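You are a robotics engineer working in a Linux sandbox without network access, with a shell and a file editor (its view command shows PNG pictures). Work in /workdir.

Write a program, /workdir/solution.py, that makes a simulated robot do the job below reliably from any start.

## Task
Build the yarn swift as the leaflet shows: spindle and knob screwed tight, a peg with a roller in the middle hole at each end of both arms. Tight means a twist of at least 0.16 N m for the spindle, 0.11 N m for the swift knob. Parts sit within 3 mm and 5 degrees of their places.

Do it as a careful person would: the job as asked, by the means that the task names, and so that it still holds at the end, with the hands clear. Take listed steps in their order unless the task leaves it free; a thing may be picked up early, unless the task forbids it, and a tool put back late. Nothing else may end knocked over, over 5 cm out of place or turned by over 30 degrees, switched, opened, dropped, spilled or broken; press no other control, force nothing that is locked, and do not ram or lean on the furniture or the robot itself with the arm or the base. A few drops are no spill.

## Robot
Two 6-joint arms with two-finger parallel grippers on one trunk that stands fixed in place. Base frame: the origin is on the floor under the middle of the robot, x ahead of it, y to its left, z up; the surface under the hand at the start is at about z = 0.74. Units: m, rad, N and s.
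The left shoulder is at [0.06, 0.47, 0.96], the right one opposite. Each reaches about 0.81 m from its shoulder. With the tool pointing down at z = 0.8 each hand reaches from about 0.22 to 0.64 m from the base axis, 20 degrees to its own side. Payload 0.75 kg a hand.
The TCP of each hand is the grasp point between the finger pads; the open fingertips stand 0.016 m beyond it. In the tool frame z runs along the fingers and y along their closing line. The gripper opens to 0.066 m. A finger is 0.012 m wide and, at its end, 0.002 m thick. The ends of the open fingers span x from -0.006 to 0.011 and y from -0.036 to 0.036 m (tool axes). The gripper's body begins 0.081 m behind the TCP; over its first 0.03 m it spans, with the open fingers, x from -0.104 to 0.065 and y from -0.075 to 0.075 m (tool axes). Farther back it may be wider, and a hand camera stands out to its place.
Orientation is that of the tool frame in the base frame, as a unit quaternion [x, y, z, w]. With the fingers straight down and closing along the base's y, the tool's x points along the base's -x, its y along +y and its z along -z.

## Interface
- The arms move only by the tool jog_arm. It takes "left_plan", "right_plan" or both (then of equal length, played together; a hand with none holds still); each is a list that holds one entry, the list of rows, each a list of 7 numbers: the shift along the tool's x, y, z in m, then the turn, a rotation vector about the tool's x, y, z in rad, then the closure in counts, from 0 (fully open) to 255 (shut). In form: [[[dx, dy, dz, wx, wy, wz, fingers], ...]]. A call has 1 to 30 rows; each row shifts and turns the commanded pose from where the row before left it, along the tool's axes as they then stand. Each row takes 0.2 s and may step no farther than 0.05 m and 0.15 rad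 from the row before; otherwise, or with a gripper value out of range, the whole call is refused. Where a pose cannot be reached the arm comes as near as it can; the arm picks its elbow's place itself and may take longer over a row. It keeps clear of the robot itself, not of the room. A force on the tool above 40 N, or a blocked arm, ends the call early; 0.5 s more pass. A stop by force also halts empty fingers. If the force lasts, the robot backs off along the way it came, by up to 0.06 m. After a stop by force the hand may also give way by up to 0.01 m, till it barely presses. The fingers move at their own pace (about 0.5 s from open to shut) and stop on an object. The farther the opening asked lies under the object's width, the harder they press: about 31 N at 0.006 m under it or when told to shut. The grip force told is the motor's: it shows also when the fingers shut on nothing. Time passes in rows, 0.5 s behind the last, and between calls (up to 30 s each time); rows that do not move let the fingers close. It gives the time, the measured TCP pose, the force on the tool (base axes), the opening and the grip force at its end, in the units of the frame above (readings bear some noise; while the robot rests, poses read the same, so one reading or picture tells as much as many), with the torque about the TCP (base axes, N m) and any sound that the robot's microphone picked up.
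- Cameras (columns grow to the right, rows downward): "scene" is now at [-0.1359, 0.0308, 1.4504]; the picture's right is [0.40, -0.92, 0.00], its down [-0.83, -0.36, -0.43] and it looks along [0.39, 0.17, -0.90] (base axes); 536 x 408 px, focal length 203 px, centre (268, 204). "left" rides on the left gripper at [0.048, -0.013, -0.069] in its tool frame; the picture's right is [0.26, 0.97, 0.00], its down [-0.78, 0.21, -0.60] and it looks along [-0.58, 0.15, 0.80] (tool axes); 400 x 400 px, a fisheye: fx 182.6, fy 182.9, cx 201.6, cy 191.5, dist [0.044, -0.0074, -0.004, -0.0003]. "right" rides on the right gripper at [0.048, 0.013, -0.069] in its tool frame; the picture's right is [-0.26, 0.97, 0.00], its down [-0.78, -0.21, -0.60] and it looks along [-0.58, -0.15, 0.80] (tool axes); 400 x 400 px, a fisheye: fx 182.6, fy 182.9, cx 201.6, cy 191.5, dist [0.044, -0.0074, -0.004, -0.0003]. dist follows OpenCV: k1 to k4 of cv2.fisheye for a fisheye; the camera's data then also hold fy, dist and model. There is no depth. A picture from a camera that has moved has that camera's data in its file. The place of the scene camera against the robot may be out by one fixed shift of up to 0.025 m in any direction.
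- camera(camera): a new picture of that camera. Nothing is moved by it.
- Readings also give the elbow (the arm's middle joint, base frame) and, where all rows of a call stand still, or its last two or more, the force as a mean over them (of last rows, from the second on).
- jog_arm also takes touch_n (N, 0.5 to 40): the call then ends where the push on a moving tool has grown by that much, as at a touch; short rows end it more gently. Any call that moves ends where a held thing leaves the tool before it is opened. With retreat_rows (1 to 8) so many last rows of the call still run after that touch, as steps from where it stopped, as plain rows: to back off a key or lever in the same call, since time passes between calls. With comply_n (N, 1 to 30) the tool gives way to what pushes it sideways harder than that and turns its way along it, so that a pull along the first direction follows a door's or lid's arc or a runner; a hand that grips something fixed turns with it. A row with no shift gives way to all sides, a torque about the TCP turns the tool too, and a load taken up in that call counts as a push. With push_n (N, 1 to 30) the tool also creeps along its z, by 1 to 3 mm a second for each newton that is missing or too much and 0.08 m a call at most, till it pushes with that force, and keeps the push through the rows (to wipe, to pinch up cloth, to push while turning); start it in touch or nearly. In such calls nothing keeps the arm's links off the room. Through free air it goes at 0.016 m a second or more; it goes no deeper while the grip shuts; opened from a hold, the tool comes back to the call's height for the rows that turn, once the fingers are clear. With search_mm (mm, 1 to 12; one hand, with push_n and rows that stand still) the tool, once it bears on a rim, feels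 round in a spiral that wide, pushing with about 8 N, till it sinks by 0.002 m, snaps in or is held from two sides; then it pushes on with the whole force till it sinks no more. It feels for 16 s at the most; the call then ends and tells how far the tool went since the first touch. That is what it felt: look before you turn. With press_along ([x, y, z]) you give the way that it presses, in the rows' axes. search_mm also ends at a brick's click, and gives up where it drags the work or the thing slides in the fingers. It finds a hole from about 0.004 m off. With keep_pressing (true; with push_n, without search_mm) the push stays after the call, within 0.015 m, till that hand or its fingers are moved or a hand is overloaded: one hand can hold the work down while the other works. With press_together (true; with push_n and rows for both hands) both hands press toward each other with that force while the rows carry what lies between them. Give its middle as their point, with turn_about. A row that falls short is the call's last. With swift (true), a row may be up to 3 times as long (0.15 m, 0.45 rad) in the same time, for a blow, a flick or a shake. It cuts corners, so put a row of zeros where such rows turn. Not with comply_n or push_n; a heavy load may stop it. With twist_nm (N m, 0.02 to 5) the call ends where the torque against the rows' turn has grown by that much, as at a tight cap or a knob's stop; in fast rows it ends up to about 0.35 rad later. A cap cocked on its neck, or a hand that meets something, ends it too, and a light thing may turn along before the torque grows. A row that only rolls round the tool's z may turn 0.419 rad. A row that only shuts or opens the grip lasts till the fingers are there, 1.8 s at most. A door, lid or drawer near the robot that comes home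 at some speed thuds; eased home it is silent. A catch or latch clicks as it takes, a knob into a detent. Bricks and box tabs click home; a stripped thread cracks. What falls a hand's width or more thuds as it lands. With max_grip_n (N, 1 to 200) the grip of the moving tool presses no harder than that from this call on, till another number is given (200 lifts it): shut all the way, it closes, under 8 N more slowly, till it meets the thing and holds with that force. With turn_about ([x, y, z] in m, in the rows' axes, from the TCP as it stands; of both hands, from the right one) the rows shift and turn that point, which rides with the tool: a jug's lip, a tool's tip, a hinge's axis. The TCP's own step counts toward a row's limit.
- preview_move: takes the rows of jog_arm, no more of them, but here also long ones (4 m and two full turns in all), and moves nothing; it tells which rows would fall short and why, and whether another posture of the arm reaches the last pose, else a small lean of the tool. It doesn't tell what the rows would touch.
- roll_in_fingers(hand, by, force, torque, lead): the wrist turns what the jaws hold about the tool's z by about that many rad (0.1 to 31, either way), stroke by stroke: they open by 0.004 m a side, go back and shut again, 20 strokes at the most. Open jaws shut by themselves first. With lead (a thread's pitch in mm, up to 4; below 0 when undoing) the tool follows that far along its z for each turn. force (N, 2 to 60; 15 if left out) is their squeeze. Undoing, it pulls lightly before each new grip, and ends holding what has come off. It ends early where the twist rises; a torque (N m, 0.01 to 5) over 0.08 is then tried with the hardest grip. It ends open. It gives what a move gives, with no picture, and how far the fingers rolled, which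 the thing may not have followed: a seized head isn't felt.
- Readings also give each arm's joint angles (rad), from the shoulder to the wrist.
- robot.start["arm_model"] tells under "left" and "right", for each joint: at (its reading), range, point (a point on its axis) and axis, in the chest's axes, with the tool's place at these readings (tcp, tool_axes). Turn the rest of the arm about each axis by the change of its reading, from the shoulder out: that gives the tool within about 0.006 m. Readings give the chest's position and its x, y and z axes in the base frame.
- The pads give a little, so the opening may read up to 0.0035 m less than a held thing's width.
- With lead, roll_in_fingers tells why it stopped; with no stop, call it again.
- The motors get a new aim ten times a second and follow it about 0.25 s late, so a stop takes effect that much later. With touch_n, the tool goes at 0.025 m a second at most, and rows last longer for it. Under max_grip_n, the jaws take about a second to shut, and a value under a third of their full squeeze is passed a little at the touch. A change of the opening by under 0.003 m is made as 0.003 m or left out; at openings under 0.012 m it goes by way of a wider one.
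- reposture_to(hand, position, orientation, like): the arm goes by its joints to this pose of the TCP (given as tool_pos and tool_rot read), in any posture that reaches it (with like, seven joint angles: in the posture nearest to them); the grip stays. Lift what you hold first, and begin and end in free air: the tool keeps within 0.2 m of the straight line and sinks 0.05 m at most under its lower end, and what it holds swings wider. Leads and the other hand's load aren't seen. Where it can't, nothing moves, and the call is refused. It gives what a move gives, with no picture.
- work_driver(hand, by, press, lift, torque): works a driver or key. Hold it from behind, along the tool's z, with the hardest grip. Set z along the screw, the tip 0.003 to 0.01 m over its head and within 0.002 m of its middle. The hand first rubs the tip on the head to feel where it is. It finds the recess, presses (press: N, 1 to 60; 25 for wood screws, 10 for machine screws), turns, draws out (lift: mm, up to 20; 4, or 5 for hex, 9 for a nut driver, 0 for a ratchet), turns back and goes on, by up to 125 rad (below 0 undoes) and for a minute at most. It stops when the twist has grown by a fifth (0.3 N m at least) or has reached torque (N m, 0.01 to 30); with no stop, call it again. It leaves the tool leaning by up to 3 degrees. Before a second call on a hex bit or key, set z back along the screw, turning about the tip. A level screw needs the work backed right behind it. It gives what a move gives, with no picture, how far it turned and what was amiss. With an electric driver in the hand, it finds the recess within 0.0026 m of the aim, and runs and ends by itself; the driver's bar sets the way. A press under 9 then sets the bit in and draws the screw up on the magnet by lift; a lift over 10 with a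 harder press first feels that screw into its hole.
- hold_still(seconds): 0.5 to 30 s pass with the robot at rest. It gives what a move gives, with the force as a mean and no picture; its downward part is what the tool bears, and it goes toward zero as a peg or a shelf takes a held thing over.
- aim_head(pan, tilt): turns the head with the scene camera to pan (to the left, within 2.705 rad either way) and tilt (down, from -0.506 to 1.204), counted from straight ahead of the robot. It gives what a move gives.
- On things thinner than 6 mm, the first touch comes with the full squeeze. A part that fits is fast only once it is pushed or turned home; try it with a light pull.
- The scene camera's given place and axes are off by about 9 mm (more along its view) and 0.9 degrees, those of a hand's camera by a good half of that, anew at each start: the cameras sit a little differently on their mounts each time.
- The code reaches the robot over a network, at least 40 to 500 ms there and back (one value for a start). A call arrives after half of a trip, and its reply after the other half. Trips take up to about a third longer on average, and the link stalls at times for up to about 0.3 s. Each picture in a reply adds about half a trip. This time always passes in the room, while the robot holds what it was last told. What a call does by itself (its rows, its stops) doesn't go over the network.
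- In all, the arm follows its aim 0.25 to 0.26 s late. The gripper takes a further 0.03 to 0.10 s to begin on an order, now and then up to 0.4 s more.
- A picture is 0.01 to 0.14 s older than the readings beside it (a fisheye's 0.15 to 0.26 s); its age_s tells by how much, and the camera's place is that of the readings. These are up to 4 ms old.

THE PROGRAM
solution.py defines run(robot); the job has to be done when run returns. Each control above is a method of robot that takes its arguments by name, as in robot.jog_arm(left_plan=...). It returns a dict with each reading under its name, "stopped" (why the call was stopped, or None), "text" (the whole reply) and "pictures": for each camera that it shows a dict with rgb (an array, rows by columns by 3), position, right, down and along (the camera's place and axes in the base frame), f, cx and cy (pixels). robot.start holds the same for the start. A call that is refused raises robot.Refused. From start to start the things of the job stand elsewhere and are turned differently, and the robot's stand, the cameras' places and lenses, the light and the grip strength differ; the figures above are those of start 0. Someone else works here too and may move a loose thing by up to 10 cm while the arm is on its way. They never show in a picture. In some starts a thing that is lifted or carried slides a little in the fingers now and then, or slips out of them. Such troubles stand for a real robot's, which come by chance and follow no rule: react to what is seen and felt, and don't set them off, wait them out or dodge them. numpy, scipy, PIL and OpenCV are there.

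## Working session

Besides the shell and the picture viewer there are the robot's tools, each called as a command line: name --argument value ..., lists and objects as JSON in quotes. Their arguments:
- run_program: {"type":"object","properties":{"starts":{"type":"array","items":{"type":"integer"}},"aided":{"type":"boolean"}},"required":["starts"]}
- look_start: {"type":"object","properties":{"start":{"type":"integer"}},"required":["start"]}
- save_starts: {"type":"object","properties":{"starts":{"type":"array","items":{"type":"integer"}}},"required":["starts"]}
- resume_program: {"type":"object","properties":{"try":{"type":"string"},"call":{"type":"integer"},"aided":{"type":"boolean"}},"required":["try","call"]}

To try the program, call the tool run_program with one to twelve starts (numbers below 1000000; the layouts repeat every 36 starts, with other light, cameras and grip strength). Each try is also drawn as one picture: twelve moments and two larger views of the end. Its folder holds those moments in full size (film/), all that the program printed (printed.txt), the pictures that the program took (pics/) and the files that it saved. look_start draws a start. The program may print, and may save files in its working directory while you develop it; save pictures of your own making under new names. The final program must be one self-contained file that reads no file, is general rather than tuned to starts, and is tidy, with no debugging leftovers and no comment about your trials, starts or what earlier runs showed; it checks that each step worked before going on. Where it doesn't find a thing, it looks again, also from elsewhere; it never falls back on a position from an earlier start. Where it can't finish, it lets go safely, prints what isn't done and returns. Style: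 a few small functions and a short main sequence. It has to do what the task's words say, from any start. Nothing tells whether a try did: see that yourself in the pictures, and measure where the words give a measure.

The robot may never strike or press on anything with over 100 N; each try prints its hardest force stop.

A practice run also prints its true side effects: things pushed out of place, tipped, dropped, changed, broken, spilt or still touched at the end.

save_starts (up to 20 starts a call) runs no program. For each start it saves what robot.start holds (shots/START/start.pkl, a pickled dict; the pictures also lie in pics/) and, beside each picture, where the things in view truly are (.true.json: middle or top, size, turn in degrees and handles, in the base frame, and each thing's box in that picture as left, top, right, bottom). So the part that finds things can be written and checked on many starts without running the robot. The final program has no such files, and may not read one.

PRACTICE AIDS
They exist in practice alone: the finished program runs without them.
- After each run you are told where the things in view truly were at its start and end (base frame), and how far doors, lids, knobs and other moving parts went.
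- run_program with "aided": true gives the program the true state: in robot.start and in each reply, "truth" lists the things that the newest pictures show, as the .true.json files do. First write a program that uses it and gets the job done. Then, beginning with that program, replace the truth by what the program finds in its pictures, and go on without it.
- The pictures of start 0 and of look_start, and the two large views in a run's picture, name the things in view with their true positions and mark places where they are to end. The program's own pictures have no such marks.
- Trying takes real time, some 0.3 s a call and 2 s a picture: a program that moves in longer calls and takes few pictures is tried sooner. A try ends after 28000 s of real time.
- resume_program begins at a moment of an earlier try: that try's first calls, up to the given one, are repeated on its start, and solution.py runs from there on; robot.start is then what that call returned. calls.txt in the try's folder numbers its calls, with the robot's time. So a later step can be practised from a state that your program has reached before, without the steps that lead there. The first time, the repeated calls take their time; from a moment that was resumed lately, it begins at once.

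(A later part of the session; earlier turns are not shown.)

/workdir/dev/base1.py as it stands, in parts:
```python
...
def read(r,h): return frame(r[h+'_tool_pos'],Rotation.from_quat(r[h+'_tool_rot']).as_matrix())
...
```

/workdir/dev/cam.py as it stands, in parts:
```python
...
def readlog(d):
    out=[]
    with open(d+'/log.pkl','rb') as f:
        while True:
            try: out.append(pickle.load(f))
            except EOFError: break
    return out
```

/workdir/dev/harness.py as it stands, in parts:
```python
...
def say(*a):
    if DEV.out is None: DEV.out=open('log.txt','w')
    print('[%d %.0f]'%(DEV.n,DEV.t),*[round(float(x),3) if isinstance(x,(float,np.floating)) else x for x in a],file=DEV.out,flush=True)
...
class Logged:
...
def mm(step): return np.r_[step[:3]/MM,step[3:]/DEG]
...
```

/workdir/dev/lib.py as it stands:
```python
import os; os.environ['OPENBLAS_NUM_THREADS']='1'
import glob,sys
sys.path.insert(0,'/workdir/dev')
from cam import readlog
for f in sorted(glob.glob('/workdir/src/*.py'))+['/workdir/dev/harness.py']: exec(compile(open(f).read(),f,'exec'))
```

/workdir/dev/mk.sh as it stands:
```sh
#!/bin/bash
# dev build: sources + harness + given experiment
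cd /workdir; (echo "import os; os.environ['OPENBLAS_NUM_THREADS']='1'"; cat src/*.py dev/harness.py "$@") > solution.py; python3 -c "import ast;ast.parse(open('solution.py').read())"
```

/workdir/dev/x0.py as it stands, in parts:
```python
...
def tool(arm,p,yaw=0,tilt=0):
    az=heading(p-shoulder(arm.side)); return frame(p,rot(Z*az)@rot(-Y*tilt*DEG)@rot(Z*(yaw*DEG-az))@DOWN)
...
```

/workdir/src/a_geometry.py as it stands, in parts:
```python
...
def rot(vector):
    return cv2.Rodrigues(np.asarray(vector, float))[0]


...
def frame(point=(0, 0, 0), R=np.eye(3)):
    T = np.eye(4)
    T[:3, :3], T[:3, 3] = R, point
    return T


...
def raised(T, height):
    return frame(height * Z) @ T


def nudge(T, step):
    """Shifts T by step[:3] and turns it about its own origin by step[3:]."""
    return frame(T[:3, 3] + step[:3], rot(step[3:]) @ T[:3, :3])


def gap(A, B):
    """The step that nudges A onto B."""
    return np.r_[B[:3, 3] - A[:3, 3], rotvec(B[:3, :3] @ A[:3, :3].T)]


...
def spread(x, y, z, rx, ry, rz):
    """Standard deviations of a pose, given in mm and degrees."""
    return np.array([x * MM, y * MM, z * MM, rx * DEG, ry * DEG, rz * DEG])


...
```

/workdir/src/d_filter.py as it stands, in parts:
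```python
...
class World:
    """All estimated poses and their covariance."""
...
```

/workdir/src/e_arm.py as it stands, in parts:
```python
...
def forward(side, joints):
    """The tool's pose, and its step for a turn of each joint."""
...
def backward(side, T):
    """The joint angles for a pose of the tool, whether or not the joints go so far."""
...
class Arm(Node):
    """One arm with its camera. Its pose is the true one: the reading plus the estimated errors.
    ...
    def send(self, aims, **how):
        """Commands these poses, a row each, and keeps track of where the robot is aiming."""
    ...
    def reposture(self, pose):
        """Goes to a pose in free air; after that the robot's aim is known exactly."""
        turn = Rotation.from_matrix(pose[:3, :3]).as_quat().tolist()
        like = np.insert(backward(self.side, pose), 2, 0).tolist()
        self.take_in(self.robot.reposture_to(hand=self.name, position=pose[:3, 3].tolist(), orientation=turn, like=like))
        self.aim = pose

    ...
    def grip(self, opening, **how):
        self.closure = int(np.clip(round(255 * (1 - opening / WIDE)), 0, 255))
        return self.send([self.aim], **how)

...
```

```bash
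cd /workdir; cat > /tmp/a.py <<'E'
exec(open('/workdir/dev/lib.py').read())
np.set_printoptions(precision=2)
for d in ('011_start0','011_start36','011_start72','008_start2','008_start7','010_start0'):
    L=readlog('/workdir/runs/'+d); aim={}; seq={'left':[],'right':[]}
    for n,kw,r in L:
        if n=='reposture_to': aim[kw['hand']]=frame(kw['position'],Rotation.from_quat(kw['orientation']).as_matrix())
        if n=='jog_arm':
            h='left' if 'left_plan' in kw else 'right'
            if r['stopped'] or 'push_n' in kw: aim.pop(h,0)
            if h not in aim: continue
            for row in kw[h+'_plan'][0]: aim[h]=aim[h]@frame(row[:3],rot(row[3:6]))
            T=frame(r[h+'_tool_pos'],Rotation.from_quat(r[h+'_tool_rot']).as_matrix()); sd=1 if h=='left' else -1
            q=backward(sd,T); J=forward(sd,q)[1]
            seq[h].append(np.r_[q-backward(sd,aim[h]),J.T@np.r_[r[h+'_contact_force'],r[h+'_ft_torque']]])
    for h in seq:
        v=np.array(seq[h])
        if len(v)<10: continue
        print(d,h,len(v),'K',np.array([np.polyfit(v[:,j],v[:,6+j],1)[0] for j in range(6)]),'corr',np.array([np.corrcoef(v[:,j],v[:,6+j])[0,1] for j in range(6)]))
E
python3 /tmp/a.py; grep -v "settle\|SEEN\|wobble" runs/010_start0/log.txt | cut -c1-260 | tail -40
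```

```text
011_start0 left 107 K [12.74 27.1  31.64 -3.15  8.32  2.01] corr [ 0.23  0.38  0.35 -0.09  0.2   0.3 ]
011_start0 right 31 K [50.71  9.6   1.4  -2.19 -4.21  3.55] corr [ 0.27  0.09  0.04 -0.12 -0.17  0.56]
011_start36 left 107 K [18.48 37.95 50.79 -9.07 -2.77  3.73] corr [ 0.27  0.37  0.6  -0.23 -0.08  0.54]
011_start36 right 31 K [58.87 -1.85  8.1   0.85  6.77  3.25] corr [ 0.35 -0.01  0.12  0.04  0.14  0.4 ]
011_start72 left 107 K [22.68 38.59 37.9  -0.4   3.93  5.39] corr [ 0.28  0.46  0.4  -0.01  0.12  0.6 ]
011_start72 right 31 K [ 74.49  77.89 -17.6   -6.18   2.12   3.56] corr [ 0.4   0.41 -0.28 -0.3   0.06  0.65]
010_start0 left 17 K [ 35.3   50.75 103.17  -1.55 -52.3    5.04] corr [ 0.82  0.67  0.95 -0.05 -0.39  0.76]
[1 2] CALL reposture_to {'hand': 'right', 'position': [0.33, -0.3, 0.93], 'orientation': [0.0, 1.0, 0.0, 0.0], 'like': [0.5619215622568152, -0.03271697324371381, 0.0, 2.05905914144475, 0.0, 1.1152504853887568, 0.5619215622568152]} None 
[2 4] CALL reposture_to {'hand': 'left', 'position': [0.36, 0.3, 0.93], 'orientation': [0.0, 1.0, 0.0, 0.0], 'like': [0.515549007458979, 0.0455862348173649, 0.0, 1.9629824959680655, -0.0, 1.1330239228043628, 0.515549007458979]} None 
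[16 13] mount [-0.2 -0.1 -0.2 -0.1  0.2  0. ]
[17 13] mount [-0.3  0.2 -0.1  0.1  0.3  0.1]
[28 22] GRIP swift base 27.1 31.0 [0.8 0.3 2.6]
[29 22] closed [ 0.8  0.6  0.4 -0.4  0.1 -0.3] pose [-0.1  0.5 -0.5  0.4 -0.1 -0.1]
[31 24] lifted [ 0.9  0.7  0.3 -1.4 -0.2 -0.3] in hand [29.4  0.5 22.2] 27.1
[37 30] ALIGN [ 0.4 -1.5 -0.3 -0.5 -0.  -0.3]
[38 32] CALL jog_arm {'touch_n': 4} stopped in row 4 (left hand): the force on the tool changed by as much as was asked; the commanded pose now lies on the row's line, as far along as the tool got 
[38 32] touch [ 0.5  1.3  0.6  0.4 -0.   0.3] F [-0.3 -0.7  5.3] w 27.1
[39 32] seen [ 0.4  1.5  0.7  0.4 -0.   0.2] F [-0.3 -0.7  5.3] w 27.1
[42 34] left [-0.2  0.9  0.   0.   0.   0.2] F [ 1.  -0.7 -1.7] w 44.2
[52 44] GRIP cross foot 27.1 31.3 [0.3 0.3 2.9]
[53 44] closed [-0.5  0.6  1.7 -2.2 -0.1  0.2] pose [ 0.9  0.7 -1.2  2.3 -0.4 -0.2]
[55 46] lifted [ 0.4  0.1  1.3 -1.7 -0.2  0.1] in hand [28.6  0.7 23.3] 27.1
[67 58] ALIGN [-0.7 -0.9  1.8 -0.2  0.1  0.4]
[74 62] ALIGN [ 0.   0.  -0.1  0.1 -0.1 -0. ]
[74 62] CHECKPOINT foot aligned
[75 64] CALL jog_arm {'touch_n': 4} stopped in row 5 (left hand): the force on the tool changed by as much as was asked; the commanded pose now lies on the row's line, as far along as the tool got 
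[75 64] touch [ 0.  -0.6 16.1 -0.1  0.1 -0. ] F [ 0.4 -0.3 -0.9] w 27.1
[76 64] seen [ 1.  -1.9 16.4 -0.4 -0.3  0. ] F [ 0.4 -0.3 -0.9] w 27.1
[77 67] CALL jog_arm {'push_n': 8} None 
[77 67] pushed [ 4.  -3.1  9.2 -0.7 -1.1 -0.1] F [-3.3  1.7 12.5] w 27.1
[78 67] seen [ 4.4 -4.5 10.1 -1.2  0.  -0.6] F [-3.3  1.7 12.5] w 27.1
[81 70] left [ 3.9 -5.2 10.3 -1.4  0.2 -0.3] F [-0.7 -0.4 -2.4] w 44.2
[91 80] CALL jog_arm {'push_n': 10} None 
[91 80] press 10 [ 0.7 -1.7  5.9 -0.3 -0.3 -0.3] [-4.9  3.1 12.5]
[92 82] CALL jog_arm {'push_n': 20} None 
[92 82] press 20 [ 1.2 -2.   5.7 -0.4 -0.5 -0.3] [-6.4  4.3 21.3]
[93 84] CALL jog_arm {'push_n': 28} None 
[93 84] press 28 [ 2.1 -2.7  5.6 -0.5 -0.8 -0.3] [-10.6   8.3  30.4]
[96 87] pressed [ 0.  0.  0. -0. -0. -0.] F [-0.1 -1.2 -2.8] w 59.8
[96 87] CHECKPOINT foot done
```

```bash
cd /workdir; cat > /tmp/x.py <<'E'
def run(robot):
    robot=Logged(robot); rng=np.random.default_rng(1)
    world=World(); L,R=Arm(world,robot,'left'),Arm(world,robot,'right')
    R.reposture(tool(R,[.33,-.35,.95]))
    for A,p,yaw,tilt in((L,[.36,.2,.76],20,0),(L,[.34,.14,.76],-50,30)):
        T0=tool(A,p,yaw,tilt); A.reposture(raised(T0,.06)); A.grip(0); A.send([raised(T0,z) for z in(.04,.02,.01,0,-.01,-.02)])
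        for i in range(14):
            T=nudge(raised(T0,-.04),rng.uniform(-1,1,6)*spread(8,8,18,2,2,2))
            A.send([nudge(A.aim,gap(A.aim,T)*f) for f in(.5,1,1,1)]); say(mm(gap(A.aim,A.reading)),A.force)
        A.send([raised(T0,z) for z in(-.03,0,.03,.06)])
E
dev/mk.sh dev/x0.py /tmp/x.py
```

```text
(no output)
```

run_program --starts '[0,36]' --aided true

```text
start 0: the program ran to its end; ended at 45 s after 37 calls; force stops 29, the hardest at 70 N; side effects: none; picture: runs/012_start0/film.png
truly, at the start (base frame, m): swift base middle [0.488, 0.389, 0.75], turned 161.0 degrees; cross foot middle [0.429, 0.539, 0.75], turned -8.0 degrees; riser sleeve middle [0.276, 0.362, 0.75], turned -16.0 degrees; thrust washer middle [0.237, 0.238, 0.744], turned -136.0 degrees; pale arm middle [0.458, 0.647, 0.75], turned -5.0 degrees; red arm middle [0.42, 0.776, 0.75], turned 171.0 degrees; top washer middle [0.506, 0.222, 0.744], turned 160.0 degrees; wooden peg middle [0.562, -0.017, 0.786], turned -105.0 degrees; yarn roller middle [0.253, 0.155, 0.765], turned -132.0 degrees; wooden peg middle [0.55, -0.06, 0.786], turned -105.0 degrees; yarn roller middle [0.266, 0.085, 0.765], turned -78.0 degrees; wooden peg middle [0.538, -0.103, 0.786], turned -105.0 degrees; yarn roller middle [0.268, -0.064, 0.765], turned -75.0 degrees; wooden peg middle [0.526, -0.147, 0.786], turned -105.0 degrees; yarn roller middle [0.306, -0.125, 0.765], turned 14.0 degrees; spindle middle [0.455, 0.045, 0.751], turned -1.0 degrees
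truly, at the end (base frame, m): swift base middle [0.488, 0.389, 0.75], turned 161.0 degrees; cross foot middle [0.429, 0.539, 0.75], turned -8.0 degrees; riser sleeve middle [0.276, 0.362, 0.75], turned -16.0 degrees; thrust washer middle [0.237, 0.238, 0.744], turned -136.0 degrees; pale arm middle [0.458, 0.647, 0.75], turned -5.0 degrees; red arm middle [0.42, 0.776, 0.75], turned 171.0 degrees; top washer middle [0.506, 0.222, 0.744], turned 160.0 degrees; wooden peg middle [0.562, -0.017, 0.786], turned -105.0 degrees; yarn roller middle [0.253, 0.155, 0.765], turned -132.0 degrees; wooden peg middle [0.55, -0.06, 0.786], turned -105.0 degrees; yarn roller middle [0.266, 0.085, 0.765], turned -78.0 degrees; wooden peg middle [0.538, -0.103, 0.786], turned -105.0 degrees; yarn roller middle [0.268, -0.064, 0.765], turned -75.0 degrees; wooden peg middle [0.526, -0.147, 0.786], turned -105.0 degrees; yarn roller middle [0.306, -0.125, 0.765], turned 14.0 degrees; spindle middle [0.455, 0.045, 0.751], turned -1.0 degrees

start 36: the program ran to its end; ended at 48 s after 37 calls; force stops 29, the hardest at 73 N; side effects: none; picture: runs/012_start36/film.png
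truly, at the start (base frame, m): swift base middle [0.488, 0.389, 0.75], turned 161.0 degrees; cross foot middle [0.429, 0.539, 0.75], turned -8.0 degrees; riser sleeve middle [0.276, 0.362, 0.75], turned -16.0 degrees; thrust washer middle [0.237, 0.238, 0.744], turned -136.0 degrees; pale arm middle [0.457, 0.647, 0.75], turned -5.0 degrees; red arm middle [0.419, 0.777, 0.75], turned 171.0 degrees; top washer middle [0.506, 0.222, 0.744], turned 160.0 degrees; wooden peg middle [0.562, -0.016, 0.786], turned -105.0 degrees; yarn roller middle [0.253, 0.155, 0.765], turned -132.0 degrees; wooden peg middle [0.55, -0.06, 0.786], turned -105.0 degrees; yarn roller middle [0.266, 0.085, 0.765], turned -78.0 degrees; wooden peg middle [0.538, -0.103, 0.786], turned -105.0 degrees; yarn roller middle [0.268, -0.064, 0.765], turned -75.0 degrees; wooden peg middle [0.526, -0.147, 0.786], turned -105.0 degrees; yarn roller middle [0.306, -0.125, 0.765], turned 14.0 degrees; spindle middle [0.455, 0.046, 0.751], turned -1.0 degrees
truly, at the end (base frame, m): swift base middle [0.488, 0.389, 0.75], turned 161.0 degrees; cross foot middle [0.429, 0.539, 0.75], turned -8.0 degrees; riser sleeve middle [0.276, 0.362, 0.75], turned -16.0 degrees; thrust washer middle [0.237, 0.238, 0.744], turned -136.0 degrees; pale arm middle [0.457, 0.647, 0.75], turned -5.0 degrees; red arm middle [0.419, 0.777, 0.75], turned 171.0 degrees; top washer middle [0.506, 0.222, 0.744], turned 160.0 degrees; wooden peg middle [0.562, -0.016, 0.786], turned -105.0 degrees; yarn roller middle [0.253, 0.155, 0.765], turned -132.0 degrees; wooden peg middle [0.55, -0.06, 0.786], turned -105.0 degrees; yarn roller middle [0.266, 0.085, 0.765], turned -78.0 degrees; wooden peg middle [0.538, -0.103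, 0.786], turned -105.0 degrees; yarn roller middle [0.268, -0.064, 0.765], turned -75.0 degrees; wooden peg middle [0.526, -0.147, 0.786], turned -105.0 degrees; yarn roller middle [0.306, -0.125, 0.765], turned 14.0 degrees; spindle middle [0.455, 0.046, 0.751], turned -1.0 degrees
```

```bash
cd /workdir; sed -i "s/^for d in.*/for d in ('012_start0','012_start36'):/" /tmp/a.py; python3 /tmp/a.py; grep -v reposture runs/012_start0/log.txt | cut -c1-200
```

```text
[4 7] CALL jog_arm {} stopped in row 6 (left hand): the force on the tool passed its limit at 44 N (the readings are from after the stop); the commanded pose is now the measured one stops so far: 1, t
[5 8] CALL jog_arm {} stopped in row 3 (left hand): the force on the tool passed its limit at 70 N (the readings are from after the stop); the commanded pose is now the measured one stops so far: 2, t
[5 8] [0. 0. 0. 0. 0. 0.] [0.2 1.6 4.8]
[6 10] CALL jog_arm {} stopped in row 3 (left hand): the force on the tool passed its limit at 58 N (the readings are from after the stop); the commanded pose is now the measured one stops so far: 3, 
[6 10] [0. 0. 0. 0. 0. 0.] [ 0.9 -0.2 -0.6]
[7 11] CALL jog_arm {} stopped in row 3 (left hand): the force on the tool passed its limit at 64 N (the readings are from after the stop); the commanded pose is now the measured one stops so far: 4, 
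[7 11] [0. 0. 0. 0. 0. 0.] [-2.4  2.7  1.5]
[8 12] CALL jog_arm {} stopped in row 3 (left hand): the force on the tool passed its limit at 54 N (the readings are from after the stop); the commanded pose is now the measured one stops so far: 5, 
[8 12] [0. 0. 0. 0. 0. 0.] [ 0.2 -1.1 -0.5]
[9 13] CALL jog_arm {} stopped in row 3 (left hand): the force on the tool passed its limit at 57 N (the readings are from after the stop); the commanded pose is now the measured one stops so far: 6, 
[9 13] [0. 0. 0. 0. 0. 0.] [-2.1  1.5  1.1]
[10 14] CALL jog_arm {} stopped in row 3 (left hand): the force on the tool passed its limit at 48 N (the readings are from after the stop); the commanded pose is now the measured one stops so far: 7,
[10 14] [0. 0. 0. 0. 0. 0.] [ 2.4 -1.7  3.4]
[11 15] CALL jog_arm {} stopped in row 3 (left hand): the force on the tool passed its limit at 49 N (the readings are from after the stop); the commanded pose is now the measured one stops so far: 8,
[11 15] [0. 0. 0. 0. 0. 0.] [-1.   0.3  1.9]
[12 16] CALL jog_arm {} stopped in row 4 (left hand): the force on the tool passed its limit at 45 N (the readings are from after the stop); the commanded pose is now the measured one stops so far: 9,
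[12 16] [0. 0. 0. 0. 0. 0.] [ 2.6 -1.1  3.6]
[13 18] CALL jog_arm {} stopped in row 4 (left hand): the force on the tool passed its limit at 50 N (the readings are from after the stop); the commanded pose is now the measured one stops so far: 10
[13 18] [0. 0. 0. 0. 0. 0.] [-0.2  0.8  4.1]
[14 19] CALL jog_arm {} None stops so far: 10, the hardest at 70 N
[14 19] [ 8.  -4.6 23.5 -1.5 -1.4  0.3] [-8.8  9.6 32.3]
[15 20] CALL jog_arm {} stopped in row 2 (left hand): the force on the tool passed its limit at 43 N (the readings are from after the stop); the commanded pose is now the measured one stops so far: 11
[15 20] [0. 0. 0. 0. 0. 0.] [ 0.5 -0.1  0.2]
[16 21] CALL jog_arm {} None stops so far: 11, the hardest at 70 N
[16 21] [  8.5 -14.5  25.4  -2.5  -2.   -0.2] [-6.9  1.6 38.9]
[17 22] CALL jog_arm {} stopped in row 2 (left hand): the force on the tool passed its limit at 44 N (the readings are from after the stop); the commanded pose is now the measured one stops so far: 12
[17 22] [0. 0. 0. 0. 0. 0.] [-1.6 -0.4  5.4]
[18 24] CALL jog_arm {} stopped in row 4 (left hand): the force on the tool passed its limit at 44 N (the readings are from after the stop); the commanded pose is now the measured one stops so far: 13
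[18 24] [0. 0. 0. 0. 0. 0.] [-2.   0.6  4.6]
[19 25] CALL jog_arm {} None stops so far: 13, the hardest at 70 N
[21 27] CALL jog_arm {} None stops so far: 13, the hardest at 70 N
[22 29] CALL jog_arm {} stopped in row 6 (left hand): the force on the tool passed its limit at 65 N (the readings are from after the stop); the commanded pose is now the measured one stops so far: 14
[23 30] CALL jog_arm {} stopped in row 3 (left hand): the force on the tool passed its limit at 50 N (the readings are from after the stop); the commanded pose is now the measured one stops so far: 15
[23 30] [0. 0. 0. 0. 0. 0.] [-3.1  0.   4.2]
[24 31] CALL jog_arm {} stopped in row 3 (left hand): the force on the tool passed its limit at 50 N (the readings are from after the stop); the commanded pose is now the measured one stops so far: 16
[24 31] [0. 0. 0. 0. 0. 0.] [-1.3  1.5  3.9]
[25 32] CALL jog_arm {} stopped in row 3 (left hand): the force on the tool passed its limit at 62 N (the readings are from after the stop); the commanded pose is now the measured one stops so far: 17
[25 32] [0. 0. 0. 0. 0. 0.] [-2.1  0.2  3.7]
[26 34] CALL jog_arm {} stopped in row 3 (left hand): the force on the tool passed its limit at 59 N (the readings are from after the stop); the commanded pose is now the measured one stops so far: 18
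[26 34] [0. 0. 0. 0. 0. 0.] [-1.   2.   5.2]
[27 34] CALL jog_arm {} stopped in row 3 (left hand): the force on the tool passed its limit at 69 N (the readings are from after the stop); the commanded pose is now the measured one stops so far: 19
[27 34] [0. 0. 0. 0. 0. 0.] [-0.8  0.7  4.1]
[28 36] CALL jog_arm {} stopped in row 3 (left hand): the force on the tool passed its limit at 60 N (the readings are from after the stop); the commanded pose is now the measured one stops so far: 20
[28 36] [0. 0. 0. 0. 0. 0.] [-0.5  1.5  5. ]
[29 37] CALL jog_arm {} stopped in row 3 (left hand): the force on the tool passed its limit at 58 N (the readings are from after the stop); the commanded pose is now the measured one stops so far: 21
[29 37] [0. 0. 0. 0. 0. 0.] [-1.9  2.   3.6]
[30 38] CALL jog_arm {} stopped in row 3 (left hand): the force on the tool passed its limit at 50 N (the readings are from after the stop); the commanded pose is now the measured one stops so far: 22
[30 38] [0. 0. 0. 0. 0. 0.] [-1.2  2.4  3.8]
[31 39] CALL jog_arm {} stopped in row 3 (left hand): the force on the tool passed its limit at 49 N (the readings are from after the stop); the commanded pose is now the measured one stops so far: 23
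[31 39] [0. 0. 0. 0. 0. 0.] [-2.4  1.3  5.3]
[32 40] CALL jog_arm {} stopped in row 3 (left hand): the force on the tool passed its limit at 53 N (the readings are from after the stop); the commanded pose is now the measured one stops so far: 24
[32 40] [0. 0. 0. 0. 0. 0.] [-0.5 -0.8  1. ]
[33 41] CALL jog_arm {} stopped in row 3 (left hand): the force on the tool passed its limit at 52 N (the readings are from after the stop); the commanded pose is now the measured one stops so far: 25
[33 41] [0. 0. 0. 0. 0. 0.] [0.3 0.5 3.3]
[34 42] CALL jog_arm {} stopped in row 3 (left hand): the force on the tool passed its limit at 50 N (the readings are from after the stop); the commanded pose is now the measured one stops so far: 26
[34 42] [0. 0. 0. 0. 0. 0.] [-2.  -0.6  3.2]
[35 43] CALL jog_arm {} stopped in row 3 (left hand): the force on the tool passed its limit at 57 N (the readings are from after the stop); the commanded pose is now the measured one stops so far: 27
[35 43] [0. 0. 0. 0. 0. 0.] [-0.8  0.   2.2]
[36 44] CALL jog_arm {} stopped in row 3 (left hand): the force on the tool passed its limit at 50 N (the readings are from after the stop); the commanded pose is now the measured one stops so far: 28
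[36 44] [0. 0. 0. 0. 0. 0.] [-1.  -0.2  2.6]
[37 45] CALL jog_arm {} stopped in row 3 (left hand): the force on the tool passed its limit at 49 N (the readings are from after the stop); the commanded pose is now the measured one stops so far: 29
```

```bash
cd /workdir; cat > /tmp/a.py <<'E'
exec(open('/workdir/dev/lib.py').read())
np.set_printoptions(precision=2)
for d in ('012_start0','012_start36'):
    L=readlog('/workdir/runs/'+d); aim={}; h='left'
    for n,kw,r in L:
        if n=='reposture_to': aim[kw['hand']]=frame(kw['position'],Rotation.from_quat(kw['orientation']).as_matrix())
        if n=='jog_arm':
            for row in kw[h+'_plan'][0]: aim[h]=aim[h]@frame(row[:3],rot(row[3:6]))
            T=frame(r[h+'_tool_pos'],Rotation.from_quat(r[h+'_tool_rot']).as_matrix()); sd=1
            if r['stopped']: aim[h]=T; continue
            q=backward(sd,T); J=forward(sd,q)[1]
            if r[h+'_contact_force'][2]>10: print(d,(q-backward(sd,aim[h]))*1000,J.T@np.r_[r[h+'_contact_force'],r[h+'_ft_torque']],T[:3,3]*1000)
E
python3 /tmp/a.py
```

```text
012_start0 [ -6.16 -54.97  -4.88   3.07  24.64  -3.91] [ -0.43 -10.61  -0.87  -0.01   2.71  -0.  ] [363.1 188.7 756.3]
012_start0 [  7.52 -54.52 -17.58  14.85  16.33  -7.86] [  1.42 -14.53  -5.04   0.58   1.15   0.05] [363.9 187.7 756.4]
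012_start36 [ -4.57 -55.28  -5.18  -7.73  14.84   3.77] [-0.67 -9.81 -1.77 -0.14  1.87 -0.01] [365.2 187.8 756.5]
012_start36 [  4.76 -51.43 -24.68  14.51  24.58 -14.51] [  1.   -14.23  -4.98   0.4    1.08  -0.  ] [365.3 188.1 756.5]
```

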